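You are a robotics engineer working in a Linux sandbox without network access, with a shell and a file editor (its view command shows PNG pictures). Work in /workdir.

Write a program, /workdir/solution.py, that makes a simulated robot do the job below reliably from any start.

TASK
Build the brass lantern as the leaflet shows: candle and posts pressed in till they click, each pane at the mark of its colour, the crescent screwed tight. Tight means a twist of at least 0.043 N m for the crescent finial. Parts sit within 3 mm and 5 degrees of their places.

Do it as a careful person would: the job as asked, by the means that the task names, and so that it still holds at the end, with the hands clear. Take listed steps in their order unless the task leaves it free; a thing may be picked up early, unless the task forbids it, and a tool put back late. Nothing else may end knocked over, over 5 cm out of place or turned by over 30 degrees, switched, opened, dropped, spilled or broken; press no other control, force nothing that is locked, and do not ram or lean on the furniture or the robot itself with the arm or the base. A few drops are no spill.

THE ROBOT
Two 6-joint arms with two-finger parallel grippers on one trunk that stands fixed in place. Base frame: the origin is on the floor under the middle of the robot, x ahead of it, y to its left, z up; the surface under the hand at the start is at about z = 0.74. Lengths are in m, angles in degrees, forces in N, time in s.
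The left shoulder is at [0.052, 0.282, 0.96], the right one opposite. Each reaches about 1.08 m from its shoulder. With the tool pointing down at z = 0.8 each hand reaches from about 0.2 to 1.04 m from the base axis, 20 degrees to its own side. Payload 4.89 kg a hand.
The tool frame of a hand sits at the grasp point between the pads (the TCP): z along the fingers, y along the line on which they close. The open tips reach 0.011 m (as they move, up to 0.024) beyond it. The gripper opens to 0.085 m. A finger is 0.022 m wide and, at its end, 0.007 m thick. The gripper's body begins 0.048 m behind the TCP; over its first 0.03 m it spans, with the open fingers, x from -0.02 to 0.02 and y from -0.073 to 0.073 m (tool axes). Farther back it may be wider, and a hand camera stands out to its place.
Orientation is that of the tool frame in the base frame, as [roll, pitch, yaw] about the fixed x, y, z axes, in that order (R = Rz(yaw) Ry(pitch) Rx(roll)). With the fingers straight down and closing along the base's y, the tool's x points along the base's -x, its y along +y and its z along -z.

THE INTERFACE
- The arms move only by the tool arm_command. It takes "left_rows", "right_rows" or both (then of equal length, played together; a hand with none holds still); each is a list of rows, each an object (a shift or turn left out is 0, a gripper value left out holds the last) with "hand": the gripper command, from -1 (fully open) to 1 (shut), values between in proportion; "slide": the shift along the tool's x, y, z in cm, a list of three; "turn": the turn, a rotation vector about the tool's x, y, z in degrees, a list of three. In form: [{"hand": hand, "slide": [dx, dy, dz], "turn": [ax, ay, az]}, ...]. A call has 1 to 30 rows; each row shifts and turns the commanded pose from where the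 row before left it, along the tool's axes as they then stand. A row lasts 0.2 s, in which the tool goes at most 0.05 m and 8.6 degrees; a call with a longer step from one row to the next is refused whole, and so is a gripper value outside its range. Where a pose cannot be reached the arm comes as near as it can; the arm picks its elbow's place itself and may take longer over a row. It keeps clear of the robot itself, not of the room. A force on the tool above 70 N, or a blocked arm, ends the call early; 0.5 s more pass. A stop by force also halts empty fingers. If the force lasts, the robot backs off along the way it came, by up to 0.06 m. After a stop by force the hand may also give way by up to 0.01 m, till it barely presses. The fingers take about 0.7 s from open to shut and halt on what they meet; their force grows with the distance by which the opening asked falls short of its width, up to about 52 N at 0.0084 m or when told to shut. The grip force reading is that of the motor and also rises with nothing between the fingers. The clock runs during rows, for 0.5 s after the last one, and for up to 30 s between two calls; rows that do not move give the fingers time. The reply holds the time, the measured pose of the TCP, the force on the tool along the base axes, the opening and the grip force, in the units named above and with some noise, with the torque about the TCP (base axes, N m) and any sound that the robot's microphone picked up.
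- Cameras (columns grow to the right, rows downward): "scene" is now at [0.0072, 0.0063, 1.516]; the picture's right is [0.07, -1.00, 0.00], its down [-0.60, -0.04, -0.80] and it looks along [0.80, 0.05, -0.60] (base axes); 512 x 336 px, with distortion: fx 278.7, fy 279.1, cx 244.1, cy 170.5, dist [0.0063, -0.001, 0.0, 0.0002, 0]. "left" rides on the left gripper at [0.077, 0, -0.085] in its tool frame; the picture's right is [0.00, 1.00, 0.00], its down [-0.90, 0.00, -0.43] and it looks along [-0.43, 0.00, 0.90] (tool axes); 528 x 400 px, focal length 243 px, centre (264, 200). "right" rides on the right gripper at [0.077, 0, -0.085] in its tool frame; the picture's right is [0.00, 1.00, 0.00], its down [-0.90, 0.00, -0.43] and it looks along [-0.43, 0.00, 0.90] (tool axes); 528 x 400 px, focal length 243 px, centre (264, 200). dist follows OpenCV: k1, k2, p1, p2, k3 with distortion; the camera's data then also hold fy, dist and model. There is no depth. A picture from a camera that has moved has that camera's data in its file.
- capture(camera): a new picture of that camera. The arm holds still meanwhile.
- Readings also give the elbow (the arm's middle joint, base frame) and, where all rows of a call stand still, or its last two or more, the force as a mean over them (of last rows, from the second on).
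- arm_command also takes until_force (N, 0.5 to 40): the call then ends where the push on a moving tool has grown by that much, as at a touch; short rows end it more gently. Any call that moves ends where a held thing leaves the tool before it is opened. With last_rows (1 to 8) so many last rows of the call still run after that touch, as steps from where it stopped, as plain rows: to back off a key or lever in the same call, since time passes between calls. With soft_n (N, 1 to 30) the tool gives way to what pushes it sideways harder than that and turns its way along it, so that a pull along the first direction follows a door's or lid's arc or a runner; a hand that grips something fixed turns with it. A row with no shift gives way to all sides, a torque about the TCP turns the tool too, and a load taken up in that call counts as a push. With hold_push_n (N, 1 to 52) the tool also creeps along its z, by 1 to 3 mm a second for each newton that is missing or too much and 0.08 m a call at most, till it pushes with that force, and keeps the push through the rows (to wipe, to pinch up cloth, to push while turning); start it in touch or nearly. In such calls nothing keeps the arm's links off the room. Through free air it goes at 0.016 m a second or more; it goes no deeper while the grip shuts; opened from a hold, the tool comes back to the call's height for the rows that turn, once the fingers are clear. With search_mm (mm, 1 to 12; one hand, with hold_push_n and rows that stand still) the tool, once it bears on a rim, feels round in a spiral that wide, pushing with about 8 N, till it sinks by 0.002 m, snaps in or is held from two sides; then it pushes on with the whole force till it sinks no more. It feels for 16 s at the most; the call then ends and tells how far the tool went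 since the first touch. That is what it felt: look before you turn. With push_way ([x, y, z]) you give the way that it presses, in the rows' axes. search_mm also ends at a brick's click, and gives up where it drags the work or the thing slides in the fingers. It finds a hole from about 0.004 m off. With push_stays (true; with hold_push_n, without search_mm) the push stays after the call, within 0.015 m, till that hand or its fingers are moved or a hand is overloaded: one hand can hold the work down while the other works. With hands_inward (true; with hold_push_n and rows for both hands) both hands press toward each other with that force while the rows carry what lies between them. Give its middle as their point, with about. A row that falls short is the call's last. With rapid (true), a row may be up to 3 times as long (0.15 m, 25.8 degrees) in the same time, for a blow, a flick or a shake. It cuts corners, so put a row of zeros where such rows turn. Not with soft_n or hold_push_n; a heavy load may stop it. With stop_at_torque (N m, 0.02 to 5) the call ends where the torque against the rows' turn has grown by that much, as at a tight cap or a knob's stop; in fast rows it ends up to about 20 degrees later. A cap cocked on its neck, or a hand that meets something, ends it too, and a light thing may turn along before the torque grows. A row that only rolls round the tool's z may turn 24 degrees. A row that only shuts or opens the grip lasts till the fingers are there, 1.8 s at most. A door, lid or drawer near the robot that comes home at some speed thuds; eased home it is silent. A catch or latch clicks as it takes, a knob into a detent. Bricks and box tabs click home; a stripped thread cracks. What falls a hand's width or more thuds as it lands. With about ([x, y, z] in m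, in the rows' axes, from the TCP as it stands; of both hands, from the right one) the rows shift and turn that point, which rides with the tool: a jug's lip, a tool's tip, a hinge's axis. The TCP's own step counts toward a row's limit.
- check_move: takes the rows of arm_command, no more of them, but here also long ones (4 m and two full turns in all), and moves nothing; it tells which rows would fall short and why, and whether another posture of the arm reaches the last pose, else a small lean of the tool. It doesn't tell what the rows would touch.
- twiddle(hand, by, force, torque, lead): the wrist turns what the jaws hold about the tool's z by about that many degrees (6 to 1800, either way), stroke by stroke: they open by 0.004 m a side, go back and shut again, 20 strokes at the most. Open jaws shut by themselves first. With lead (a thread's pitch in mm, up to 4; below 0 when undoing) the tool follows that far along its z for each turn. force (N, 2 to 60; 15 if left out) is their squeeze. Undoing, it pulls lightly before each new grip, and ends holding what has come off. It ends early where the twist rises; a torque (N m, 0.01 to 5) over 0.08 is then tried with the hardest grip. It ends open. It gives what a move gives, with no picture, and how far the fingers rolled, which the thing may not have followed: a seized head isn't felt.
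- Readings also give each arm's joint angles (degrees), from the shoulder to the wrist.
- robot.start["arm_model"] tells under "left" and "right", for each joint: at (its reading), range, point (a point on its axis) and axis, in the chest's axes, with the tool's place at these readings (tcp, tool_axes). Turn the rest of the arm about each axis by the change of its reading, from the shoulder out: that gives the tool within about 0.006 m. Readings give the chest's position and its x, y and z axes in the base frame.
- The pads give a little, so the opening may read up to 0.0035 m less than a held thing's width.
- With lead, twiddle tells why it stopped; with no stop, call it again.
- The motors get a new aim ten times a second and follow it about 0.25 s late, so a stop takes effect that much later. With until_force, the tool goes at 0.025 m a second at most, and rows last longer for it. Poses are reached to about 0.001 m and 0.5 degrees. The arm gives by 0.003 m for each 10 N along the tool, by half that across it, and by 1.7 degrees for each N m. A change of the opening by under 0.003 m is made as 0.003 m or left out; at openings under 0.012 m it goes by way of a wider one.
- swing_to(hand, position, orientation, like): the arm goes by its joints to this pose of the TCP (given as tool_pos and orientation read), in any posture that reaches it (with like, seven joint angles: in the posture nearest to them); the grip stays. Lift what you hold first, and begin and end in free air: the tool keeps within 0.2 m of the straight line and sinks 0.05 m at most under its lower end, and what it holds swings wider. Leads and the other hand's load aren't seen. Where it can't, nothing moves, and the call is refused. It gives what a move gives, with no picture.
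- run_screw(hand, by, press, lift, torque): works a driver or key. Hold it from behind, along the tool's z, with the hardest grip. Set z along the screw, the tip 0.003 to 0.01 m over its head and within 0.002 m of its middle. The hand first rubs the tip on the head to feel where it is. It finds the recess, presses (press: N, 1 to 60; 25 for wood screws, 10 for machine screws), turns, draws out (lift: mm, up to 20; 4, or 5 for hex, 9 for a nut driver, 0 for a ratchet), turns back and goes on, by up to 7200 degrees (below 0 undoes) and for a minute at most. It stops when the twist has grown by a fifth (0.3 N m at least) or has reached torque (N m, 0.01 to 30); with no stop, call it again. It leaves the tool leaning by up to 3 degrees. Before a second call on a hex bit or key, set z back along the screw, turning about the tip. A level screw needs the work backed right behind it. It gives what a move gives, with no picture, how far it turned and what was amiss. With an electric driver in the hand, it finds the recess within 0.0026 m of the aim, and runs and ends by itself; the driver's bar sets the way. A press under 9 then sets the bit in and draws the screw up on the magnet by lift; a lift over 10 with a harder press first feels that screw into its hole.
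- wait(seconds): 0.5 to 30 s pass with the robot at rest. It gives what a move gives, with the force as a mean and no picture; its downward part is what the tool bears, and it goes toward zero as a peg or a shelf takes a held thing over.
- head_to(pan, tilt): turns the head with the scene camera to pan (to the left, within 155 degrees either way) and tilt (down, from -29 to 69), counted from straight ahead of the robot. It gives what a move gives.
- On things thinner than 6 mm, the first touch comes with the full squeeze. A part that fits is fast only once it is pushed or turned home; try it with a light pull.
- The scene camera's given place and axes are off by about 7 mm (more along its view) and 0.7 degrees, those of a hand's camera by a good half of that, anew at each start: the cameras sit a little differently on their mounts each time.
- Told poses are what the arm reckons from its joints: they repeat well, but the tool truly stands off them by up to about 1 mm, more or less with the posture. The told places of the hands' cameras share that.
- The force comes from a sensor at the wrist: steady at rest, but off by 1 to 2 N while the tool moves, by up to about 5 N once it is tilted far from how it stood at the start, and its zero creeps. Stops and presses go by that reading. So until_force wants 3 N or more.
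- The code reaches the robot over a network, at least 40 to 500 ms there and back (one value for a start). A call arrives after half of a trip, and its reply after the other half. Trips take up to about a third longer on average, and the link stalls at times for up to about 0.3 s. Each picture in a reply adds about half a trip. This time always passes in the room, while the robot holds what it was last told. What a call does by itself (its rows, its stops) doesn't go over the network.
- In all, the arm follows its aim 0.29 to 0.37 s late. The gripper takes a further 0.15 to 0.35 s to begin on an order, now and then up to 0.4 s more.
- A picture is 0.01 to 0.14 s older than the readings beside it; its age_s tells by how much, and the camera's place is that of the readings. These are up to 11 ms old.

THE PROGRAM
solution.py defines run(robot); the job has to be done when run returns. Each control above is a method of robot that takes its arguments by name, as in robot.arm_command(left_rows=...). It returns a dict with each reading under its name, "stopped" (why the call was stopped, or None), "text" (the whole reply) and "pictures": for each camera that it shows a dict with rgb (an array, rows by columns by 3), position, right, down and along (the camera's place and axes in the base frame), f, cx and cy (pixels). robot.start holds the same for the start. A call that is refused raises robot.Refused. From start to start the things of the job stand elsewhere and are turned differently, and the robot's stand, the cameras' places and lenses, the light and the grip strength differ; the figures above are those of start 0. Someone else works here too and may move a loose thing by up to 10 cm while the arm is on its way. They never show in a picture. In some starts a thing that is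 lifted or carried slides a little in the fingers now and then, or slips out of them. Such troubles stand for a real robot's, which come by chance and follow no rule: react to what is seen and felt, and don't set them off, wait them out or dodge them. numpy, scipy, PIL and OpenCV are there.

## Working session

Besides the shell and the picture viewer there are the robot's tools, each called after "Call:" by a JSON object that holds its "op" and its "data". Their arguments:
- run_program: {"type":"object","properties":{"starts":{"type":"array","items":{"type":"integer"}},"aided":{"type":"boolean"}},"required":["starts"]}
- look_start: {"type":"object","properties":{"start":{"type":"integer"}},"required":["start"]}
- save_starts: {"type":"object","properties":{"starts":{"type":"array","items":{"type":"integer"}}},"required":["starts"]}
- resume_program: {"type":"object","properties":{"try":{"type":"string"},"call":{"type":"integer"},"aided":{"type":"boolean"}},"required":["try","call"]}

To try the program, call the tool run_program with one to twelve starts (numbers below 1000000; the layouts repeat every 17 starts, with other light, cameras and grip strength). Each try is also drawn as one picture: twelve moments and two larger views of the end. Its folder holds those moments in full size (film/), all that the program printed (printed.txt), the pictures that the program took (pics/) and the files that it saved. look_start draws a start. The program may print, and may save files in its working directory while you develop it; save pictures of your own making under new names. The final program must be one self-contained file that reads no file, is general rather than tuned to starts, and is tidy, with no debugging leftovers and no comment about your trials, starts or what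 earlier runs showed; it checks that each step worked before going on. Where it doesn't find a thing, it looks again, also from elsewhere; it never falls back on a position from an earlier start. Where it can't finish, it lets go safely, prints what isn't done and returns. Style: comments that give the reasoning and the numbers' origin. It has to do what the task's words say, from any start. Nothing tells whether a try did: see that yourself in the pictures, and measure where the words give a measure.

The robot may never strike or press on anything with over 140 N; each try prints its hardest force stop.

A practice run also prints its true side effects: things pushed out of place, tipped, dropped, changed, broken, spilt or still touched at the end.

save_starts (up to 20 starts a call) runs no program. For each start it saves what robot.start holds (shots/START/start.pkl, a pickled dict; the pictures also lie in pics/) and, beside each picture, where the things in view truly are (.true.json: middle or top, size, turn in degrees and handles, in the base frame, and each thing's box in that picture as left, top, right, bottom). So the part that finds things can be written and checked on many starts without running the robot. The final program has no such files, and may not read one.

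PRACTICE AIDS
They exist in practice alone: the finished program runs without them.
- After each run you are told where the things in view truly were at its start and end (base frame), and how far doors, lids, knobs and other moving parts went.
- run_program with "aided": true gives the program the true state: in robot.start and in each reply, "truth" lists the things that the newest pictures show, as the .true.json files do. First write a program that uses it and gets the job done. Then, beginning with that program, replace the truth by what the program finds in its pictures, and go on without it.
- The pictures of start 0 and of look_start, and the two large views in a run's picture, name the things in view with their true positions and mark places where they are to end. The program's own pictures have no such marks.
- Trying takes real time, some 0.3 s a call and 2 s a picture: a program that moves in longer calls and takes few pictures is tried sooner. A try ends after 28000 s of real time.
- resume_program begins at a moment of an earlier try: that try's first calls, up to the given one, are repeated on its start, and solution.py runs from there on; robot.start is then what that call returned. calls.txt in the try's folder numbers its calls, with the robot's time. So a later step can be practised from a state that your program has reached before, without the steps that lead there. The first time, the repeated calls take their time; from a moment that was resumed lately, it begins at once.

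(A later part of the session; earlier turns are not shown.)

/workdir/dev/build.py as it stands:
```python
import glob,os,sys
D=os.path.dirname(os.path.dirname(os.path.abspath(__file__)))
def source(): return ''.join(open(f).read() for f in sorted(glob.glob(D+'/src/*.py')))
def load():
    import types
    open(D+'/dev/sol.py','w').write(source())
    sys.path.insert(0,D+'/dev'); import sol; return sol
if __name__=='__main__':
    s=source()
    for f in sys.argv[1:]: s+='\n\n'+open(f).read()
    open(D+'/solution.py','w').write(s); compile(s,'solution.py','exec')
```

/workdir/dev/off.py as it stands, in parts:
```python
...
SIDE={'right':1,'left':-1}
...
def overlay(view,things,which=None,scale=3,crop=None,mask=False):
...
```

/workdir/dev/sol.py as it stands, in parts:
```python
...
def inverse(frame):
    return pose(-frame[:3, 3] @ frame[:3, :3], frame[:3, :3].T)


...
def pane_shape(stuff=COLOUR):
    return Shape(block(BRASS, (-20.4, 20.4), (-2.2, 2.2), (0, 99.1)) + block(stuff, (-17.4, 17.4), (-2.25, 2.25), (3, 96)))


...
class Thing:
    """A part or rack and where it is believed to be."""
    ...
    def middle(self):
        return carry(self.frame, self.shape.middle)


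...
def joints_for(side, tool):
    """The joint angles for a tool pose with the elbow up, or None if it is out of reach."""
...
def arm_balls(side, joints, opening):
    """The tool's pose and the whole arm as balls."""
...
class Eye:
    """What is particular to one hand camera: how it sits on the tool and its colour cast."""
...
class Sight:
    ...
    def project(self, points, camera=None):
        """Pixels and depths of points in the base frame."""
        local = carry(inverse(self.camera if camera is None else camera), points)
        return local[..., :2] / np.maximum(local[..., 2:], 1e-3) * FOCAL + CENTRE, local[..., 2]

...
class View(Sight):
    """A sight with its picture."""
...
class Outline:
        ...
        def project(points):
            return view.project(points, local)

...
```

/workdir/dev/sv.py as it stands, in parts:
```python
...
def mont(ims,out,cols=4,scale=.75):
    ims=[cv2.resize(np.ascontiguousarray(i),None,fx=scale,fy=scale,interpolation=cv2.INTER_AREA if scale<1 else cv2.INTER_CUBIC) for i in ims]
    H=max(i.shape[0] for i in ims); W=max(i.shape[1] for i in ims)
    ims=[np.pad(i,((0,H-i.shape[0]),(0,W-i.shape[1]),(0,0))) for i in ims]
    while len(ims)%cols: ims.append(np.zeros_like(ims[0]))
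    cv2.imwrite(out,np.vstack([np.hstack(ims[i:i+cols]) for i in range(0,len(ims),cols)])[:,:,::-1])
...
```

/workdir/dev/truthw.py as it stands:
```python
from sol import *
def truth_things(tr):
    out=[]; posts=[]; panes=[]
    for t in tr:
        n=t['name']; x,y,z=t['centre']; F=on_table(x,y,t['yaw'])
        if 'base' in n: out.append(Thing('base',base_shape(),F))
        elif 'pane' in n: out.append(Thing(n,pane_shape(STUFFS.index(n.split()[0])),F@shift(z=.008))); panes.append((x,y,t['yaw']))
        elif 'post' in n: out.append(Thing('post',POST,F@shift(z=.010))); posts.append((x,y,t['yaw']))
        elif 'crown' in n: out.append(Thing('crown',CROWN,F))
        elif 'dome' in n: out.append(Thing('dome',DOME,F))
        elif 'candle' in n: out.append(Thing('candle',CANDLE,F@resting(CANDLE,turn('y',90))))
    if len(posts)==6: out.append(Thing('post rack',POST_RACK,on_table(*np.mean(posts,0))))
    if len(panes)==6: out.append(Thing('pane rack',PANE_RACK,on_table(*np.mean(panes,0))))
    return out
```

Call:
{"op": "run_program", "data": {"starts": [0,3,7], "aided": true}}

```text
start 0: the program ran to its end; ended at 1175 s after 642 calls; force stops 0; side effects: none; picture: runs/017_start0/film.png
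truly, at the start (base frame, m): lantern base middle [0.859, -0.035, 0.754], turned -99.0 degrees; red pane middle [0.835, -0.198, 0.798], turned -95.0 degrees; green pane middle [0.888, -0.333, 0.798], turned -95.0 degrees; blue pane middle [0.83, -0.263, 0.798], turned -95.0 degrees; red pane middle [0.893, -0.268, 0.798], turned -95.0 degrees; green pane middle [0.824, -0.328, 0.798], turned -95.0 degrees; blue pane middle [0.899, -0.204, 0.798], turned -95.0 degrees; lantern crown middle [0.995, 0.154, 0.747], turned 96.0 degrees; lantern dome middle [1.006, -0.22, 0.781], turned 52.0 degrees; battery candle middle [0.801, 0.097, 0.758], turned -140.0 degrees; lantern post middle [0.798, 0.333, 0.806], turned -93.0 degrees; lantern post middle [0.795, 0.278, 0.806], turned -93.0 degrees; lantern post middle [0.793, 0.223, 0.806], turned -93.0 degrees; lantern post middle [0.854, 0.331, 0.806], turned -93.0 degrees; lantern post middle [0.851, 0.276, 0.806], turned -93.0 degrees; lantern post middle [0.849, 0.221, 0.806], turned -93.0 degrees
truly, at the end (base frame, m): lantern base middle [0.701, -0.048, 0.754], turned -101.0 degrees; red pane middle [0.684, -0.001, 0.802], turned -161.0 degrees; red pane middle [0.717, -0.096, 0.802], turned 19.0 degrees; green pane middle [0.652, -0.038, 0.802], turned -100.0 degrees; blue pane middle [0.668, -0.088, 0.802], turned -41.0 degrees; lantern crown middle [0.701, -0.048, 0.855], turned 79.0 degrees; lantern dome middle [0.701, -0.048, 0.896], turned 77.0 degrees; lantern post middle [0.647, -0.068, 0.811], turned -131.0 degrees; lantern post middle [0.745, -0.086, 0.811], turned -162.0 degrees; lantern post middle [0.691, -0.105, 0.811], turned -161.0 degrees; lantern post middle [0.712, 0.009, 0.811], turned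 -131.0 degrees; lantern post middle [0.657, -0.011, 0.811], turned -129.0 degrees; crescent finial middle [0.701, -0.048, 0.952], turned -73.0 degrees; drilled block middle [0.823, 0.277, 0.752], turned -93.0 degrees; grooved block middle [0.861, -0.266, 0.753], turned -95.0 degrees
50s] pick crown left tilt 12 w 26.0 [[('crown', 277, 0.64)]] F [ 0.3  0.4 -1.7]
[493 862s]  measure True rough [ 0.2 -0.9 -0.1 -0.1 -0.4  0.3] base [-0.2 -1.  -0.2] [[(263, 0.71), (677, 0.61)]]
[497 866s]  measure True fine [ 0.  -0.  -0.   0.2  0.  -0. ] base [0.1 0.4 0.1] [[(247, 0.7), (658, 0.64)]]
[505 882s]  press True start [0.2 0.1] (0.1 -1.1 -0.3|0 -0 6) (0.0 -1.1 -0.4|1 -0 1)
[509 885s]  check crown (np.float64(0.0015813924639352726), np.float64(0.7034970012155055)) [[('crown', 289, 0.7), ('base', 541, 0.55)]] [-0.5 -1.3 -0.8 -0.  -0.4 -0.3] truth (array([0.4, 2. , 0.6]), 0)
Done: crown.
[509 885s] cpu 57
[517 902s] pick dome right tilt 24 w 20.7 [[('dome', 126, 0.87)]] F [ 1.4 -0.9 -2.1]
[523 917s]  measure True rough [-0.5  0.5 -0.2 -0.1 -0.3  0.2] base [1.  2.1 0.1] [[(154, 0.59), (602, 0.61)], [(155, 0.59), (602, 0.61)], [(153, 0.6), (602, 0.61)], [(169, 0.16), (677, 0.54)], [(152, 0.6), (602, 0.61)], [(164, 0.12), (729, 0.51)], [(154, 0.17), (591, 0.61)], [(155, 0.6), (603, 0.61)], [(154, 0.6), (604, 0.61)], [(154, 0.6), (602, 0.61)]]
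[527 926s]  measure True fine [ 0.7 -0.2 -0.3 -0.1 -0.1  0.1] base [ 0.  -0.4  0. ] [[(129, 0.67), (612, 0.65)]]
[535 941s]  press True start [-0.4  1.1] (0.2 -0.2 -0.5|1 1 4) (0.1 -0.3 -0.5|0 0 2)
[539 944s]  check dome (np.float64(0.0009575467909889959), np.float64(0.6480908656590864)) [[('dome', 76, 0.65), ('base', 692, 0.72)]] [-0.9  0.2 -0.5  0.3  0.1  0.2] truth (array([-0., -1.,  1.]), 0)
Done: dome.
[539 944s] cpu 66
[547 960s] pick finial right tilt 0 w 22.8 [[('finial', 73, 0.82)]] F [ 0.8 -0.9 -0.5]
[552 971s]  measure True rough [-0.1 -0.8 -1.  -2.8 -1.2 -0.2] base [0. 0. 0.] [[(81, 0.51)], [(86, 0.49)], [(77, 0.52)], [(81, 0.24)], [(74, 0.55)], [(79, 0.27)], [(75, 0.3)], [(82, 0.47)], [(73, 0.22)], [(79, 0.3)]]
[563 997s]  measure True rough [ 1.  -0.4  0.7 -0.6 -0.8  0.3] base [-1.2 -1.  -0.3] [[(33, 0.93), (398, 0.78)]]
[567 1004s]  measure True fine [-0.  -0.2  0.2 -0.   0.   0. ] base [-0.1  0.1 -0.1] [[(19, 0.75), (407, 0.75)]]
[575 1018s]  press True start [ 0.2 -0.6] (-0.0 0.3 1.1|-0 -0 3) (-0.1 0.3 1.0|0 -1 3)
[632 1156s] STOP stopped in row 11 (left hand): the torque grew by the amount asked; the commanded pose is now the measured one
[636 1163s]  tight True 0.16 0.9697
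[640 1166s]  check finial (np.float64(0.0014997171634501553), np.float64(0.7771619917519057)) [[('finial', 67, 0.78), ('base', 393, 0.76)]] [ -0.7   0.3  -1.4   0.7  -2.2 172.4] truth None
Done: crescent.
[640 1166s] cpu 70

start 3: the program ran to its end; ended at 1193 s after 696 calls; force stops 0; side effects: none; picture: runs/017_start3/film.png
truly, at the start (base frame, m): lantern base middle [0.91, -0.183, 0.754], turned 81.0 degrees; red pane middle [0.89, -0.376, 0.798], turned -111.0 degrees; green pane middle [0.904, -0.52, 0.798], turned -111.0 degrees; blue pane middle [0.867, -0.436, 0.798], turned -111.0 degrees; red pane middle [0.927, -0.459, 0.798], turned -111.0 degrees; green pane middle [0.844, -0.497, 0.798], turned -111.0 degrees; blue pane middle [0.95, -0.398, 0.798], turned -111.0 degrees; lantern crown middle [0.989, 0.031, 0.747], turned -94.0 degrees; lantern dome middle [1.056, -0.123, 0.781], turned 84.0 degrees; battery candle middle [0.697, -0.098, 0.758], turned -121.0 degrees; lantern post middle [0.785, 0.188, 0.806], turned -93.0 degrees; lantern post middle [0.783, 0.133, 0.806], turned -93.0 degrees; lantern post middle [0.78, 0.078, 0.806], turned -93.0 degrees; lantern post middle [0.841, 0.186, 0.806], turned -93.0 degrees; lantern post middle [0.839, 0.131, 0.806], turned -93.0 degrees; lantern post middle [0.836, 0.076, 0.806], turned -93.0 degrees
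truly, at the end (base frame, m): lantern base middle [0.616, 0.056, 0.754], turned 72.0 degrees; red pane middle [0.626, 0.007, 0.802], turned 12.0 degrees; green pane middle [0.569, 0.072, 0.802], turned -108.0 degrees; blue pane middle [0.58, 0.022, 0.802], turned -48.0 degrees; lantern crown middle [0.616, 0.056, 0.855], turned -49.0 degrees; lantern dome middle [0.616, 0.056, 0.896], turned 69.0 degrees; lantern post middle [0.56, 0.044, 0.811], turned -80.0 degrees; lantern post middle [0.655, 0.013, 0.811], turned -75.0 degrees; lantern post middle [0.599, 0.001, 0.811], turned -78.0 degrees; lantern post middle [0.634, 0.112, 0.811], turned -109.0 degrees; lantern post middle [0.578, 0.099, 0.811], turned -108.0 degrees; crescent finial middle [0.616, 0.056, 0.952], turned -81.0 degrees; drilled block middle [0.811, 0.132, 0.752], turned -93.0 degrees
ick crown left tilt 24 w 25.9 [[('crown', 275, 0.86)]] F [ 0.4 -0.6 -2.7]
[539 890s]  measure True rough [-0.4 -0.2 -5.6  0.8  0.6 -0.3] base [-0.4  1.2  0. ] [[(227, 0.86), (321, 0.39)]]
[543 893s]  measure True fine [ 0. -0. -0.  0. -0.  0.] base [ 0.5 -0.1 -0.2] [[(204, 0.83), (311, 0.4)]]
[551 907s]  press True start [0.3 0.3] (0.3 -0.2 -0.7|-0 0 4) (0.3 -0.2 -0.7|-0 0 1)
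[555 910s]  check crown (np.float64(0.0004954696587507797), np.float64(0.8693036464606022)) [[('crown', 212, 0.87), ('base', 251, 0.34)]] [ 0.3 -0.3 -0.3  0.1 -0.3 -0.1] truth (array([-0.4,  0.3,  0.1]), 0)
Done: crown.
[555 910s] cpu 65
[563 925s] pick dome right tilt 36 w 20.9 [[('dome', 129, 0.54)]] F [-1.6  0.9 -0.7]
[568 937s]  measure True rough [-0.9  0.6 -0.4  0.1  0.1  0.1] base [ 1.8 -0.   0.3] [[(111, 0.59), (547, 0.63)], [(111, 0.59), (548, 0.63)], [(113, 0.6), (549, 0.63)], [(124, 0.21), (560, 0.6)], [(114, 0.53), (552, 0.63)], [(123, 0.18), (579, 0.59)], [(96, 0.23), (501, 0.65)], [(130, 0.2), (561, 0.61)], [(112, 0.59), (548, 0.63)], [(110, 0.58), (548, 0.63)]]
[572 945s]  measure True fine [ 0.1 -0.  -0.2 -0.1 -0.1  0. ] base [ 0.2 -0.   0. ] [[(102, 0.55), (517, 0.65)]]
[580 958s]  press True start [-0.1  1.2] (0.1 -0.8 -0.8|1 1 5) (0.3 -0.7 -0.7|1 0 4)
[584 962s]  check dome (np.float64(0.0007647983228531283), np.float64(0.5116863352349597)) [[('dome', 56, 0.51), ('base', 537, 0.68)]] [ 1.   0.3 -0.6  0.3 -0.7  0. ] truth (array([-1.7, -0.3,  1.2]), 0)
Done: dome.
[584 962s] cpu 73
[592 977s] pick finial right tilt 0 w 22.8 [[('finial', 95, 0.6)]] F [-0.4  0.6 -0.1]
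[597 988s]  measure True rough [-0.1  0.7 -1.2 -3.3 -1.6 -1.3] base [0. 0. 0.] [[(147, 0.68)]]
Trying again: the left hand missed the finial.
[607 1002s]  measure True rough [-0.3 -0.  -0.2 -0.1  0.4  0.1] base [0. 0. 0.] [[(146, 0.69)]]
[618 1026s]  measure True rough [-0.1 -0.1  1.7  0.3  0.8  0.9] base [-2.   0.7 -0.1] [[(41, 0.81), (413, 0.74)]]
[622 1032s]  measure True fine [ 0.1 -0.3  0.4 -0.   0.1 -0. ] base [ 0.2 -0.7 -0. ] [[(19, 0.73), (431, 0.69)]]
[629 1044s]  press True start [-0.4  0.4] (-0.1 -0.3 -0.6|1 1 3)
[686 1175s] STOP stopped in row 12 (left hand): the torque grew by the amount asked; the commanded pose is now the measured one
[690 1182s]  tight True 0.18 0.9729
[694 1185s]  check finial (np.float64(0.0011662026505270071), np.float64(0.6696903622865592)) [[('finial', 67, 0.67), ('base', 412, 0.77)]] [  0.1  -0.5  -0.9   1.4  -0.5 177.3] truth None
Done: crescent.
[694 1185s] cpu 77

start 7: the program ran to its end; ended at 95 s after 45 calls; force stops 0; side effects: none; picture: runs/017_start7/film.png
truly, at the start (base frame, m): lantern base middle [0.913, -0.179, 0.754], turned -145.0 degrees; red pane middle [0.847, -0.369, 0.798], turned -90.0 degrees; green pane middle [0.912, -0.498, 0.798], turned -90.0 degrees; blue pane middle [0.848, -0.434, 0.798], turned -90.0 degrees; red pane middle [0.912, -0.433, 0.798], turned -90.0 degrees; green pane middle [0.848, -0.499, 0.798], turned -90.0 degrees; blue pane middle [0.911, -0.368, 0.798], turned -90.0 degrees; lantern crown middle [1.005, 0.018, 0.747], turned -90.0 degrees; lantern dome middle [0.734, -0.165, 0.781], turned -165.0 degrees; battery candle middle [0.897, 0.077, 0.758], turned -75.0 degrees; lantern post middle [0.73, 0.108, 0.806], turned -94.0 degrees;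 lantern post middle [0.727, 0.053, 0.806], turned -94.0 degrees; lantern post middle [0.724, -0.002, 0.806], turned -94.0 degrees; lantern post middle [0.786, 0.104, 0.806], turned -94.0 degrees; lantern post middle [0.783, 0.049, 0.806], turned -94.0 degrees; lantern post middle [0.779, -0.006, 0.806], turned -94.0 degrees
truly, at the end (base frame, m): lantern base middle [0.913, -0.179, 0.754], turned -145.0 degrees; red pane middle [0.847, -0.369, 0.798], turned -90.0 degrees; green pane middle [0.912, -0.498, 0.798], turned -90.0 degrees; blue pane middle [0.848, -0.434, 0.798], turned -90.0 degrees; red pane middle [0.912, -0.433, 0.798], turned -90.0 degrees; green pane middle [0.848, -0.499, 0.798], turned -90.0 degrees; blue pane middle [0.911, -0.368, 0.798], turned -90.0 degrees; lantern crown middle [1.005, 0.018, 0.747], turned -90.0 degrees; lantern dome middle [0.734, -0.165, 0.781], turned -165.0 degrees; battery candle middle [0.897, 0.077, 0.758], turned -75.0 degrees; lantern post middle [0.73, 0.108, 0.806], turned -94.0 degrees; lantern post middle [0.727, 0.053, 0.806], turned -94.0 degrees; lantern post middle [0.724, -0.002, 0.806], turned -94.0 degrees; lantern post middle [0.786, 0.104, 0.806], turned -94.0 degrees; lantern post middle [0.783, 0.049, 0.806], turned -94.0 degrees; lantern post middle [0.779, -0.006, 0.806], turned -94.0 degrees
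[26 36s] search base [ 911.9 -179.8  753.9] [(1351, 0.61), (1302, 0.24), (1355, 0.3)]
[26 36s] search post rack [753.2  50.5 751.7] [(1632, 0.76)]
[26 36s] search pane rack [ 879.1 -433.7  753. ] [(1970, 0.71)]
[26 36s] search crown [1004.8   17.7  747. ] [(883, 0.9), (902, 0.49), (893, 0.89)]
[26 36s] search dome [ 732.9 -165.3  781.5] [(492, 0.9), (485, 0.72), (501, 0.9)]
[26 36s] search candle [896.3  77.5 758. ] [(285, 0.88), (225, 0.03), (177, 0.06), (184, 0.06)]
[26 36s] search finial NOT FOUND [(82, 0.44)]
[44 82s] search finial NOT FOUND [(84, 0.42)]
Giving up: not found: finial. Not done: base, candle, posts, panes, crown, dome, crescent.
```

View /workdir/runs/017_start0/film.png

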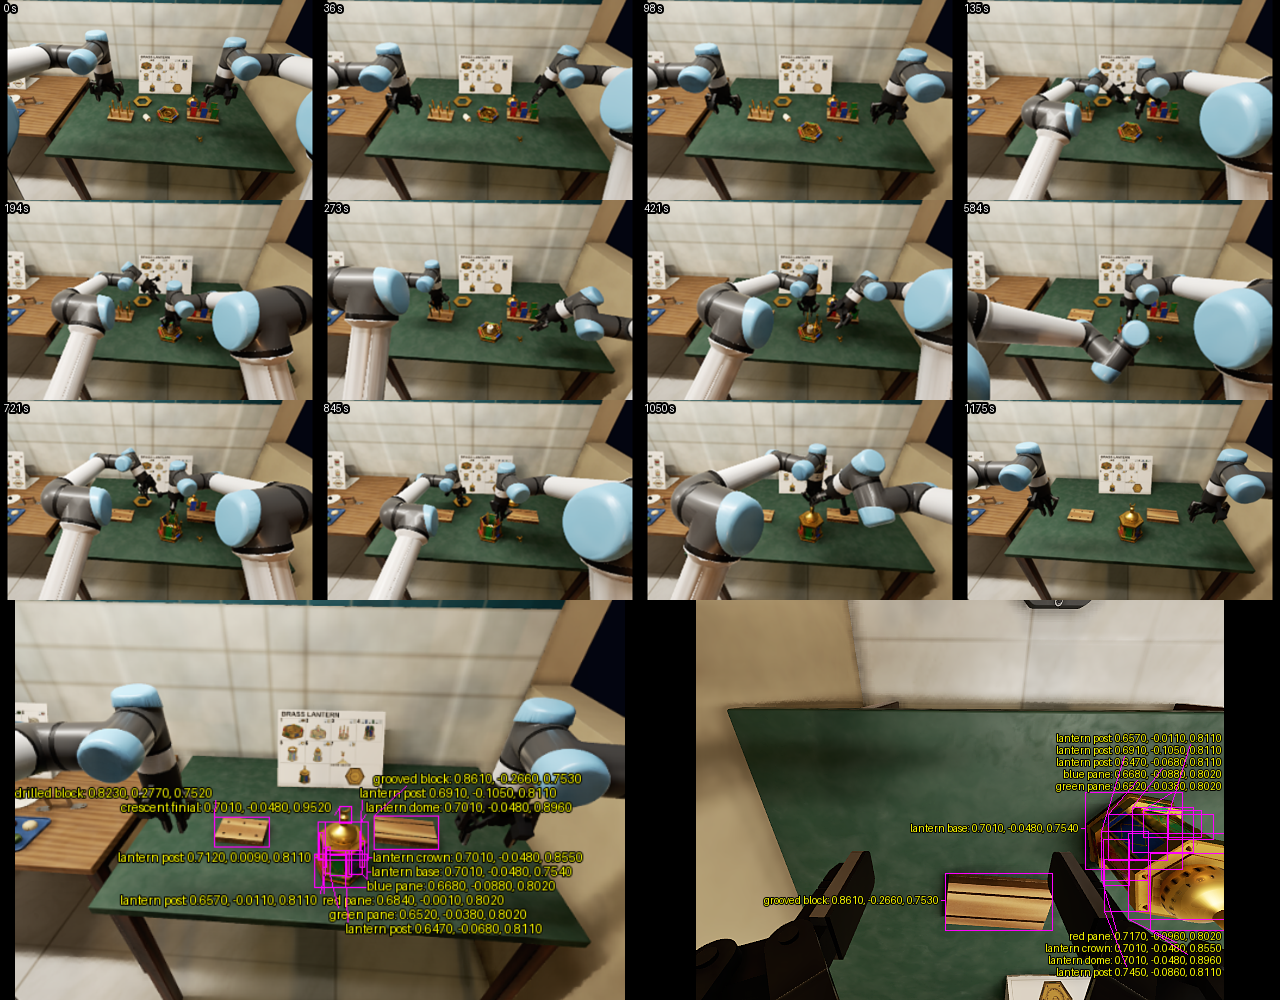

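```bash
cd /workdir; cut -c1-260 runs/017_start0/printed.txt | head -120; ls runs/017_start0 | head -30; du -sh runs/017_start0; df -h . | tail -1
```

```text
[26 38s] search base [861.  -34.2 753.9] [(1462, 0.74), (1455, 0.23), (1473, 0.53)]
[26 38s] search post rack [823.2 276.9 751.8] [(2078, 0.74)]
[26 38s] search pane rack [ 861.4 -266.   753. ] [(2360, 0.68)]
[26 38s] search crown [995.9 153.8 747. ] [(774, 0.91), (785, 0.9), (763, 0.89)]
[26 38s] search dome [1006.1 -220.5  781.5] [(332, 0.86), (330, 0.85), (329, 0.7)]
[26 38s] search candle [801.5  96.5 758. ] [(310, 0.86), (201, 0.05), (112, 0.0), (103, 0.0)]
[26 38s] search finial [ 671.7 -224.2  749. ] [(339, 0.79)]
[26 38s] survey [('base', 2357, 0.74), ('post rack', 2216, 0.75), ('pane rack', 2579, 0.71), ('crown', 986, 0.91), ('dome', 359, 0.86), ('candle', 428, 0.85), ('finial', 405, 0.75)] [array([ 2.4, -1.9,  3.3,  0.3,  0.1,  0.1]), array([-0.8, -3.7,  4.3, -0. ,  
[34 64s] pick base right tilt 0 w 44.0 [[('base', 417, 0.69)]] F [ -0.1  -0.4 -11.1]
[61 115s] calib [[('base', 1801, 0.84)], [('base', 1823, 0.77)]] [array([ 1.6, -0.2,  3.5,  0.6,  0.2,  0.2]), array([-1. , -3.3,  4.8,  0. ,  0.2, -0.2])] base [701.5 -48.3 754.1] (array([-0.5, -0.7, -0.1]), 0)
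Done: base.
[61 115s] cpu 17
[69 130s] pick candle left tilt 0 w 35.5 [[('candle', 109, 0.72)]] F [-0.1  0.2 -1.2]
[74 139s]  measure True rough [-0.6  0.4 -1.6  0.3 -0.3 -0.2] base [0. 0. 0.] [[(181, 0.77)]]
[84 158s]  measure True rough [ 0.   0.1 -0.5 -0.3  0.5 -0.1] base [ 0.3 -0.1  0. ] [[(110, 0.53), (590, 0.76)], [(113, 0.48), (590, 0.76)], [(110, 0.53), (590, 0.76)], [(112, 0.47), (590, 0.76)], [(110, 0.53), (590, 0.76)], [(108, 0.31), (590, 0.76)], [(111, 
[88 162s]  measure True fine [-0.  -0.2  0.2 -0.  -0.   0. ] base [-0.3  0.  -0. ] [[(121, 0.49), (635, 0.78)]]
[109 198s]  press True start [0.6 0.7] (0.3 0.5 5.6|0 0 0) (-0.2 0.4 3.4|0 0 0) (-0.4 0.3 2.3|-0 -0 0) (-0.3 0.4 0.2|0 0 1) (-0.2 0.4 0.1|-1 0 5) (-0.1 0.3 0.1|-1 -0 7) (0.0 0.3 0.0|-2 -1 11) (0.0 0.3 0.0|-1 -1 15) (-0.1 0.4 0.0|-2 -1 18) (0.0 0.4 -0.1|-2 -2 2
[113 201s]  check candle (np.float64(0.0014466650653226854), np.float64(0.5656520489316638)) [[('candle', 105, 0.57), ('base', 707, 0.76)]] [0. 0. 0. 0. 0. 0.] truth (array([-0.7,  0.5, -0.2]), 0)
Done: candle.
[113 201s] cpu 21
[121 216s] pick post left tilt 0 w 12.8 [[('post rack', 325, 0.74)]] F [ 0.1  0.6 -0.6]
[127 230s]  measure True rough [-0.3  0.   0.7  0.4  0.   0.2] base [-0.7 -0.4  0.2] [[(64, 0.76), (532, 0.58)]]
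[131 235s]  measure True fine [ 0.1 -0.1  0.  -0.  -0.   0. ] base [ 0.2 -0.1 -0.1] [[(49, 0.75), (555, 0.59)]]
[143 257s]  press True start [-0.2 -0.2] (0.1 -0.3 1.5|-0 0 5) (0.1 -0.4 1.4|-0 -1 6) (0.3 -0.4 1.3|-1 0 10) (0.2 -0.4 1.3|-1 -0 13) (-0.2 -0.5 0.0|-1 -1 15) (-0.1 -0.6 0.0|-1 1 8)
[147 261s]  check post (np.float64(0.0007900601349808805), np.float64(0.7415123953115802)) [[('post', 43, 0.74), ('base', 554, 0.61)]] [0. 0. 0. 0. 0. 0.] truth (array([ 0.1, -0.4, -0.1]), 0)
[154 275s] pick post left tilt 0 w 12.8 [[('post rack', 350, 0.77)]] F [-0.3  0.6 -0.3]
[158 282s]  measure True rough [ 0.4  0.5 -0.3  0.4  0.   1.6] base [ 0.1  0.  -0. ] [[(96, 0.79), (790, 0.69)]]
[162 286s]  measure True fine [-0.1  0.1  0.  -0.1 -0.   0. ] base [-0.1 -0.4  0.1] [[(72, 0.77), (917, 0.7)]]
[176 312s]  press True start [0.2 0.2] (0.3 0.2 0.6|-0 -0 4) (0.5 -0.0 0.6|0 -0 6) (0.6 0.1 0.5|0 -1 9) (0.7 0.0 0.5|-1 0 13) (0.8 -0.0 0.4|-1 -0 16) (1.0 -0.2 0.4|-1 -0 18) (1.1 -0.2 0.3|-1 -0 21) (1.4 -0.5 -0.8|-2 -0 23) (1.4 -0.5 -0.8|0 -1 12)
[180 316s]  check post (np.float64(0.0006885899512992204), np.float64(0.7561586486942627)) [[('post', 85, 0.76), ('base', 814, 0.68)]] [0. 0. 0. 0. 0. 0.] truth (array([ 1.1,  0.5, -0.2]), 0)
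[187 330s] pick post left tilt 0 w 12.8 [[('post rack', 344, 0.82)]] F [ 0.   0.5 -0.4]
[191 339s]  measure True rough [-0.2  0.6  0.7  0.1 -0.1  0.1] base [-0.1  0.1 -0.2] [[(90, 0.79), (681, 0.66)]]
[195 344s]  measure True fine [ 0.2  0.   0.  -0.  -0.1  0. ] base [ 0.2  0.1 -0. ] [[(45, 0.91), (792, 0.66)]]
[210 371s]  press True start [0.4 0.3] (0.7 -0.0 1.3|-0 0 4) (0.7 -0.1 1.3|-1 1 7) (0.8 -0.3 1.2|-2 1 10) (0.7 -0.5 1.2|-0 0 14) (0.7 -0.5 1.1|-1 2 18) (0.7 -0.6 1.1|-1 1 20) (1.0 -0.6 1.1|-1 1 23) (0.3 -0.4 0.1|-4 2 26) (0.3 -0.5 0.1|0 -1 12)
[214 374s]  check post (np.float64(0.0006002749624043073), np.float64(0.8682707191327973)) [[('post', 63, 0.87), ('base', 822, 0.67)]] [0. 0. 0. 0. 0. 0.] truth (array([-0.1, -0. , -0.1]), 0)
[221 389s] pick post left tilt 0 w 12.8 [[('post rack', 300, 0.77)]] F [ 0.1  0.  -0.7]
[224 392s]  measure True rough [-0.4 -0.2  0.9 -0.4  0.1 -2.6] base [ 1.1 -0.7  0.1] [[(102, 0.85), (990, 0.7)]]
[228 397s]  measure True fine [ 0.1 -0.2  0.1  0.  -0.1  0. ] base [-0.6  0.4  0.2] [[(41, 0.78), (1184, 0.69)]]
[240 419s]  press True start [-0.1 -0.3] (0.5 -0.6 1.2|-0 1 5) (0.5 -0.6 1.1|-1 1 8) (0.8 -0.5 1.1|-1 1 10) (0.7 -0.9 1.0|-1 1 13) (0.3 -0.6 0.0|-3 -1 16) (0.3 -0.7 0.0|1 -2 8)
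[244 423s]  check post (np.float64(0.0008474365532664402), np.float64(0.687627264100462)) [[('post', 73, 0.69), ('base', 1031, 0.7)]] [0. 0. 0. 0. 0. 0.] truth (array([ 0.3,  0.9, -0.3]), 0)
[251 437s] pick post left tilt 0 w 12.8 [[('post rack', 273, 0.82)]] F [-0.4  0.8 -0.8]
[255 443s]  measure True rough [ 1.1 -0.2  0.8 -0.2 -0.5 -1.6] base [-0.4  0.4 -0.2] [[(80, 0.83), (686, 0.66)]]
[259 448s]  measure True fine [ 0.   0.  -0.1  0.   0.1 -0. ] base [ 0.2 -0.   0.1] [[(36, 0.95), (865, 0.7)]]
[273 473s]  press True start [-0.1  0.1] (0.1 0.5 1.4|-1 -0 4) (0.3 0.3 1.4|-1 0 7) (0.2 0.0 1.3|-0 0 10) (0.3 -0.0 1.3|-2 -0 14) (0.3 -0.1 1.2|-1 1 19) (0.5 -0.3 1.2|-1 0 20) (0.1 0.1 0.3|-3 2 23) (0.1 0.1 0.3|-1 1 10)
[277 477s]  check post (np.float64(0.000721768519516524), np.float64(0.8597387135028839)) [[('post', 50, 0.86), ('base', 883, 0.71)]] [0. 0. 0. 0. 0. 0.] truth (array([-0.5,  0.8, -0.2]), 0)
[284 491s] pick post left tilt 0 w 12.8 [[('post rack', 241, 0.88)]] F [-0.1  0.5 -0.6]
[287 494s]  measure True rough [-0.  -0.1  0.9 -0.2 -0.2  0.1] base [ 0.4  0.  -0. ] [[(88, 0.85), (1228, 0.71)]]
[291 500s]  measure True fine [ 0.4  0.2  0.   0.2 -0.1  0.1] base [-0.1 -0.3 -0.1] [[(66, 0.86), (1155, 0.71)]]
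[305 525s]  press True start [-0.6 -0.9] (-0.0 0.2 1.2|-0 -1 4) (-0.1 0.1 1.1|1 -0 6) (0.2 0.2 1.1|-1 0 10) (0.2 0.2 1.0|-0 0 14) (0.2 0.2 1.0|-1 1 17) (0.2 0.1 0.9|-1 1 19) (0.1 0.5 -0.3|-2 3 21) (0.1 0.3 -0.3|1 0 10)
[309 529s]  check post (np.float64(0.0005036125423399142), np.float64(0.8126185109555889)) [[('post', 83, 0.81), ('base', 1032, 0.7)]] [0. 0. 0. 0. 0. 0.] truth (array([-0. ,  1.7, -0.3]), 0)
Done: posts.
[309 529s] cpu 32
[317 544s] pick pane right tilt 0 w 4.4 [[('pane rack', 329, 0.74)]] F [ 0.7 -0.3 -0.8]
[323 559s]  measure True rough [-0.7 -0.6  0.5 -0.  -0.2 -1.1] base [-0.5  1.1 -0. ] [[(126, 0.8), (938, 0.73)]]
[327 565s]  measure True fine [-0.1 -0.2  0.2 -0.1  0.   0. ] base [ 0.4 -0.3 -0. ] [[(51, 0.77), (880, 0.68)]]
[335 580s]  press True start [-0.1 -0.5] (0.4 0.9 0.8|0 0 3) (0.4 1.1 0.8|0 0 3)
[339 584s]  check pane (np.float64(0.00107486004010926), np.float64(0.9199135609337099)) [[('pane', 36, 0.92), ('base', 864, 0.68)]] [ 0.6 -0.2 -0.4  0.5  0.3  0.2] truth (array([-1. , -0.2,  0.7]), 0)
[346 597s] pick pane right tilt 0 w 4.4 [[('pane rack', 424, 0.72)]] F [ 0.8 -0.2 -0.9]
[351 613s]  measure True rough [-0.4 -0.3  1.4 -0.2  0.3 -0.8] base [ 1.   0.1 -0.1] [[(128, 0.74), (953, 0.67)]]
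[355 618s]  measure True fine [ 0.3 -0.3 -0.4 -0.1 -0.   0.1] base [-0.4 -0.3 -0. ] [[(58, 0.56), (895, 0.63)]]
[363 634s]  press True start [ 0.8 -0.3] (0.4 -0.1 0.7|2 1 3) (0.5 -0.1 0.7|1 1 4)
[367 637s]  check pane (np.float64(0.0005493926960045359), np.float64(0.660864930559067)) [[('pane', 40, 0.66), ('base', 859, 0.63)]] [-0.1  0.2 -0.5  0.4  0.1 -0. ] truth (array([-0.2,  0.3,  0.7]), 0)
[374 651s] pick pane right tilt 0 w 4.4 [[('pane rack', 354, 0.7)]] F [ 0.6 -0.3 -1. ]
[378 660s]  measure True rough [-0.1  0.9  0.7  0.2 -0.7  1.6] base [-0.5  0.4  0.1] [[(127, 0.91), (912, 0.68)]]
[382 665s]  measure True fine [ 0.3 -0.4 -0.1 -0.1 -0.   0. ] base [ 0.2 -0.2 -0.1] [[(44, 0.85), (849, 0.64)]]
[397 690s]  press True start [-0.  -0.5] (0.3 0.2 13.1|-0 1 4) (0.4 0.1 13.0|1 0 6) (0.4 0.1 8.8|0 0 3) (0.3 0.2 7.2|0 0 4) (0.0 0.0 5.0|0 1 3) (-0.4 0.1 3.7|0 0 3) (-0.3 -0.1 1.1|0 -0 2) (-0.2 -0.1 1.0|0 -0 3) (-0.2 -0.1 0.9|0 -0 3)
[401 694s]  check pane (np.float64(0.0010163490233599953), np.float64(0.5845571220069445)) [[('pane', 51, 0.58), ('base', 782, 0.65)]] [-0.2 -0.  -0.2 -1.1 -0.  -0.4] truth (array([-0.2, -1.7,  0.4]), 0)
[408 709s] pick pane right tilt 0 w 4.4 [[('pane rack', 323, 0.87)]] F [ 0.6 -0.7 -1. ]
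[412 716s]  measure True rough [-0.9  0.2 -0.4 -0.2  0.2 -0.9] base [ 0.1 -0.8 -0.2] [[(111, 0.83), (1084, 0.7)]]
[416 721s]  measure True fine [ 0.  -0.1  0.1  0.   0.  -0.1] base [-0.2  0.4  0. ] [[(31, 0.9), (925, 0.63)]]
[423 735s]  press True start [-0.1 -0.7] (0.1 -1.0 -0.4|-0 0 4)
[427 739s]  check pane (np.float64(0.0009773328756681296), np.float64(0.7810781635344028)) [[('pane', 24, 0.78), ('base', 912, 0.64)]] [ 0.1 -0.3 -0.5 -0.   0.8  0.2] truth (array([ 0.4, -1. ,  0.7]), 0)
[434 751s] pick pane right tilt 0 w 4.4 [[('pane rack', 308, 0.86)]] F [ 0.3 -0.5 -0.9]
[438 761s]  measure True rough [-0.3 -0.1 -1.1  0.   0.1  1. ] base [ 0.1 -0.3  0. ] [[(141, 0.68), (1241, 0.62)]]
[442 767s]  measure True fine [-0.2  0.7  0.5  0.2  0.1 -0.1] base [-0.1  0.   0.1] [[(56, 0.64), (1072, 0.57)]]
[449 781s]  press True start [0.2 0.3] (-0.3 -0.5 -0.6|1 -1 4)
[453 784s]  check pane (np.float64(0.001081736465216399), np.float64(0.5563109439427849)) [[('pane', 52, 0.56), ('base', 1026, 0.6)]] [-0.2 -0.3 -0.6  0.4  1.   0.1] truth (array([-0.4, -0.6,  0.9]), 0)
[460 798s] pick pane right tilt 0 w 4.4 [[('pane rack', 244, 0.85)]] F [ 0.5 -0.4 -1. ]
[464 806s]  measure True rough [ 0.6 -0.1 -0.5 -0.1  0.   0.6] base [-0.4 -0.4  0. ] [[(133, 0.62), (1264, 0.53)], [(133, 0.62), (1263, 0.53)], [(133, 0.62), (1262, 0.53)], [(122, 0.42), (1258, 0.53)], [(133, 0.61), (1262, 0.53)], [(109, 0.33), (1253, 0.53)], 
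[468 815s]  measure True fine [-0.4  0.   0.   0.   0.  -0.1] base [0.4 0.1 0. ] [[(54, 0.41), (1129, 0.52)]]
[476 831s]  press True start [ 0.4 -0.5] (-0.4 -0.1 -0.5|-0 0 3) (-0.4 -0.2 -0.5|0 0 1)
[480 835s]  check pane (np.float64(0.002320335870230728), np.float64(0.5202241727641325)) [[('pane', 70, 0.52), ('base', 1067, 0.55)]] [ 0.1  0.5 -0.3 -2.   0.4 -0.2] truth (array([0.4, 0. , 0.7]), 2)
Done: panes.
[480 835s] cpu 54
[488 850s] pick crown left tilt 12 w 26.0 [[('crown', 277, 0.64)]] F [ 0.3  0.4 -1.7]
[493 862s]  measure True rough [ 0.2 -0.9 -0.1 -0.1 -0.4  0.3] base [-0.2 -1.  -0.2] [[(263, 0.71), (677, 0.61)]]
[497 866s]  measure True fine [ 0.  -0.  -0.   0.2  0.  -0. ] base [0.1 0.4 0.1] [[(247, 0.7), (658, 0.64)]]
[505 882s]  press True start [0.2 0.1] (0.1 -1.1 -0.3|0 -0 6) (0.0 -1.1 -0.4|1 -0 1)
[509 885s]  check crown (np.float64(0.0015813924639352726), np.float64(0.7034970012155055)) [[('crown', 289, 0.7), ('base', 541, 0.55)]] [-0.5 -1.3 -0.8 -0.  -0.4 -0.3] truth (array([0.4, 2. , 0.6]), 0)
Done: crown.
[509 885s] cpu 57
[517 902s] pick dome right tilt 24 w 20.7 [[('dome', 126, 0.87)]] F [ 1.4 -0.9 -2.1]
[523 917s]  measure True rough [-0.5  0.5 -0.2 -0.1 -0.3  0.2] base [1.  2.1 0.1] [[(154, 0.59), (602, 0.61)], [(155, 0.59), (602, 0.61)], [(153, 0.6), (602, 0.61)], [(169, 0.16), (677, 0.54)], [(152, 0.6), (602, 0.61)], [(164, 0.12), (729, 0.51)], [(154, 0.17
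[527 926s]  measure True fine [ 0.7 -0.2 -0.3 -0.1 -0.1  0.1] base [ 0.  -0.4  0. ] [[(129, 0.67), (612, 0.65)]]
[535 941s]  press True start [-0.4  1.1] (0.2 -0.2 -0.5|1 1 4) (0.1 -0.3 -0.5|0 0 2)
[539 944s]  check dome (np.float64(0.0009575467909889959), np.float64(0.6480908656590864)) [[('dome', 76, 0.65), ('base', 692, 0.72)]] [-0.9  0.2 -0.5  0.3  0.1  0.2] truth (array([-0., -1.,  1.]), 0)
Done: dome.
[539 944s] cpu 66
[547 960s] pick finial right tilt 0 w 22.8 [[('finial', 73, 0.82)]] F [ 0.8 -0.9 -0.5]
[552 971s]  measure True rough [-0.1 -0.8 -1.  -2.8 -1.2 -0.2] base [0. 0. 0.] [[(81, 0.51)], [(86, 0.49)], [(77, 0.52)], [(81, 0.24)], [(74, 0.55)], [(79, 0.27)], [(75, 0.3)], [(82, 0.47)], [(73, 0.22)], [(79, 0.3)]]
[563 997s]  measure True rough [ 1.  -0.4  0.7 -0.6 -0.8  0.3] base [-1.2 -1.  -0.3] [[(33, 0.93), (398, 0.78)]]
[567 1004s]  measure True fine [-0.  -0.2  0.2 -0.   0.   0. ] base [-0.1  0.1 -0.1] [[(19, 0.75), (407, 0.75)]]
[575 1018s]  press True start [ 0.2 -0.6] (-0.0 0.3 1.1|-0 -0 3) (-0.1 0.3 1.0|0 -1 3)
[632 1156s] STOP stopped in row 11 (left hand): the torque grew by the amount asked; the commanded pose is now the measured one
[636 1163s]  tight True 0.16 0.9697
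[640 1166s]  check finial (np.float64(0.0014997171634501553), np.float64(0.7771619917519057)) [[('finial', 67, 0.78), ('base', 393, 0.76)]] [ -0.7   0.3  -1.4   0.7  -2.2 172.4] truth None
Done: crescent.
[640 1166s] cpu 70
calls.txt
film
film.png
pics
printed.txt
solution.py
state_base.pkl
state_candle.pkl
state_crescent.pkl
state_crown.pkl
state_dome.pkl
state_panes.pkl
state_posts.pkl
views.pkl
93M	runs/017_start0
/dev/vda        252G  2.0G   80G   3% /
```

```bash
cd /workdir; cat dev/off.py dev/sv.py; grep -n "finial" runs/017_start3/printed.txt | cut -c1-200; sed -n 595,612p runs/017_start3/calls.txt | cut -c1-250
```

```text
import build,pickle,glob,time,sys; build.load()
from sol import *
from truthw import *
from sv import mont
np.set_printoptions(precision=2,suppress=True,linewidth=170)
SIDE={'right':1,'left':-1}
def survey_views(f):
    d=pickle.load(open(f,'rb')); eyes={v['h']:Eye(v['rgb']) for v in d['views'][:2]}; V=[]
    for v in d['views']:
        s=SIDE[v['h']]; T=pose(v['p'],v['R']); O=pose(*v['other'])
        V.append(View(eyes[v["h"]],T,np.vstack([arm_balls(s,joints_for(s,T),v['w'])[1],arm_balls(-s,joints_for(-s,O),.085)[1]]),v["rgb"])); V[-1].rgb=v['rgb']
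    return V,eyes,d['truth']
def overlay(view,things,which=None,scale=3,crop=None,mask=False):
    im=cv2.resize(view.rgb,None,fx=scale,fy=scale,interpolation=cv2.INTER_CUBIC); P=[]
    if mask:
        m=cv2.resize(np.isfinite(view.robot_depth).astype(np.uint8),None,fx=scale,fy=scale,interpolation=cv2.INTER_NEAREST); im[m>cv2.erode(m,np.ones((3,3)))]=(255,0,255)
    for t in which or things:
        o=Outline(view,view.camera,t,things)
        if not len(o.points): continue
        off,w=pick_edges(o.scan(view,3),np.zeros(len(o.points)),1); P.append(o.pixels)
        for p,a,b in zip(o.pixels,off,w):
            q=((p+.5)*scale-.5).round().astype(int); im[q[1]:q[1]+2,q[0]:q[0]+2]=(255,255,255) if b>.5 and abs(a)<1 else (0,255,255) if b>.5 else (255,0,255)
    if crop and P:
        P=np.vstack(P); c=(P.min(0)+P.max(0))/2; lo=(np.clip(c-crop,0,np.array([528,400])-2*crop)*scale).astype(int); im=im[lo[1]:lo[1]+2*crop*scale,lo[0]:lo[0]+2*crop*scale]
    return im[::-1,::-1]
def classes(view):
    col=np.array([(0,70,70),(255,220,0),(255,128,200),(255,255,255),(255,0,0),(0,255,0),(60,60,255)],np.float32)
    return np.clip(np.einsum('khw,kc->hwc',view.like[:7],col),0,255).astype(np.uint8)[::-1,::-1]
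LAY={'base':([(base_shape(),np.eye(4))],60),'post rack':([(POST_RACK,np.eye(4))]+[(POST,h) for h in POST_HOLES],180),'pane rack':([(PANE_RACK,np.eye(4))]+[(pane_shape(),h) for h in PANE_GROOVES],180),
 'crown':([(CROWN,np.eye(4))],60),'dome':([(DOME,np.eye(4))],60),'candle':([(CANDLE,resting(CANDLE,turn('y',90)))],360),'finial':([(FINIAL,resting(FINIAL,turn('x',-105)))],360)}
def pkl_view(f,eyes):
    d=pickle.load(open(f,'rb')); h=list(d['pictures'])[0]; rgb=d['pictures'][h]['rgb']; B=[]; T={}
    for k,s in SIDE.items():
        T[k]=pose(d[k+'_tool_pos'],Rotation.from_euler('xyz',d[k+'_orientation'],degrees=True).as_matrix()); B.append(arm_balls(s,joints_for(s,T[k]),d[k+'_width'])[1])
    if h not in eyes: eyes[h]=Eye(rgb)
    v=View(eyes[h],T[h],np.vstack(B),rgb); v.rgb=rgb; v.tools=T; return v
def resid(views,thing,things,key,minn=6):
    R={}
    for v in views:
        o=Outline(v,v.camera,thing,things)
        if not len(o.points): continue
        off,w=pick_edges(o.scan(v,4),np.zeros(len(o.points)),1.5); d=v.project(carry(thing.frame,o.points))[1]
        for p,a,b,c,i,ou in zip(o.points*1e3,off,w,d,o.inside,o.outside):
            R.setdefault(key(p,i,ou),[]).append((a*c/243*1e3,b))
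    for k in sorted(R):
        a=np.array(R[k]); g=a[a[:,1]>.5,0]
        if len(g)>=minn: print('   ',k,'n',len(a),'good',len(g),'out mm %.2f  mad %.2f'%(np.median(g),np.median(abs(g-np.median(g)))))
import pickle,sys,cv2,numpy as np
def mont(ims,out,cols=4,scale=.75):
    ims=[cv2.resize(np.ascontiguousarray(i),None,fx=scale,fy=scale,interpolation=cv2.INTER_AREA if scale<1 else cv2.INTER_CUBIC) for i in ims]
    H=max(i.shape[0] for i in ims); W=max(i.shape[1] for i in ims)
    ims=[np.pad(i,((0,H-i.shape[0]),(0,W-i.shape[1]),(0,0))) for i in ims]
    while len(ims)%cols: ims.append(np.zeros_like(ims[0]))
    cv2.imwrite(out,np.vstack([np.hstack(ims[i:i+cols]) for i in range(0,len(ims),cols)])[:,:,::-1])
if __name__=='__main__':
    d=pickle.load(open(sys.argv[1],'rb')); mont([v['rgb'][::-1,::-1] for v in d['views']],'view/a.png')
7:[26 36s] search finial [ 706.  -185.9  749. ] [(302, 0.64)]
8:[26 36s] survey [('base', 1774, 0.73), ('post rack', 2887, 0.75), ('pane rack', 1907, 0.64), ('crown', 1178, 0.93), ('dome', 368, 0.66), ('candle', 433, 0.8), ('finial', 360, 0.64)] [array([ 3.3, -4
110:[592 977s] pick finial right tilt 0 w 22.8 [[('finial', 95, 0.6)]] F [-0.4  0.6 -0.1]
112:Trying again: the left hand missed the finial.
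119:[694 1185s]  check finial (np.float64(0.0011662026505270071), np.float64(0.6696903622865592)) [[('finial', 67, 0.67), ('base', 412, 0.77)]] [  0.1  -0.5  -0.9   1.4  -0.5 177.3] truth None
595 988.5 s arm_command
596 988.7 s capture
597 988.9 s capture
598 990.2 s arm_command
599 992.5 s arm_command
600 994.1 s arm_command
601 995.7 s arm_command
602 997.2 s arm_command
603 1000.2 s arm_command
604 1001.3 s arm_command
605 1002.3 s arm_command
606 1002.5 s capture
607 1002.7 s capture
608 1003.8 s arm_command
609 1006.2 s arm_command
610 1007.8 s arm_command
611 1009.3 s arm_command
612 1010.7 s arm_command
```

```bash
cd /workdir; cat > dev/vw.py <<'EOF'
# viewer for recorded runs: python vw.py RUN n1 n2 ... [-s scale] [-c name]
from off import *
import sol
def load(run): return pickle.load(open(f'/workdir/runs/{run}/views.pkl','rb'))
def things_of(state,marks=None):
    T=[Thing(n,F) for n,c,F,on,d in state]
    for t,(n,c,F,on,d) in zip(T,state):
        t.on=T[on] if on is not None else None; t.colour=c; t.doubted=d
        if c: t.shape=pane_shape(c)
    return T
class E: pass
def view_of(p,eyes=None):
    rgb=cv2.imdecode(p['png'],cv2.IMREAD_COLOR)
    e=eyes.setdefault(p['h'],Eye(rgb)) if eyes is not None else Eye(rgb)
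    e.mount=p['mount']; e.cloth_hue=p['hue']
    B=np.vstack([arm_balls(SIDE[h],joints_for(SIDE[h],p['tools'][h]),p['w'][h])[1] for h in SIDE])
    v=View(e,p['tools'][p['h']],B,rgb); v.rgb=rgb; v.n=p['n']; return v
if __name__=='__main__':
    import argparse; a=argparse.ArgumentParser(); a.add_argument('run'); a.add_argument('n',type=int,nargs='+'); a.add_argument('-s',type=int,default=1); a.add_argument('-c'); a.add_argument('-r',type=int,default=60); a.add_argument('-k',type=int,default=2); a.add_argument('--raw',action='store_true'); a.add_argument('--next',action='store_true'); a=a.parse_args()
    P=load(a.run); ims=[]
    for n in a.n:
        k=min(range(len(P)),key=lambda k:abs(P[k]['n']-n)); p=P[k]; v=view_of(p); T=things_of(p['state'])
        if a.next:
            k2=next(j for j in range(k,len(P)) if P[j]['n']>p['n']+1); q=P[k2]; T=things_of(q['state'])
            for h,i in q['load'].items(): T[i].frame=p['tools'][h]@inverse(q['tools'][h])@T[i].frame
        which=[t for t in T if t.name==a.c] if a.c else None
        if a.c and p['load'] and any(T[i].name==a.c for i in p['load'].values()): which=[T[i] for i in p['load'].values()]
        print(p['n'],p['h'])
        if a.c:
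            c=v.project(which[0].middle[None])[0][0]; lo=(np.clip(c-a.r,0,np.array([528,400])-2*a.r)*a.s).astype(int)
            im=(cv2.resize(v.rgb,None,fx=a.s,fy=a.s,interpolation=cv2.INTER_CUBIC) if a.raw else overlay(v,T,which,a.s)[::-1,::-1])[lo[1]:lo[1]+2*a.r*a.s,lo[0]:lo[0]+2*a.r*a.s][::-1,::-1]
        else: im=cv2.resize(v.rgb,None,fx=a.s,fy=a.s,interpolation=cv2.INTER_CUBIC)[::-1,::-1] if a.raw else overlay(v,T,None,a.s)
        ims.append(im)
    mont(ims,'/workdir/view/a.png',min(a.k,len(ims)),1)
EOF
cd dev; python vw.py 017_start3 586 596 597 606 607 617 618 621 622 -c finial -s 4 -r 50 -k 3 --next
```

```text
587 right
596 left
597 right
606 left
607 right
617 left
618 right
621 left
622 right
```

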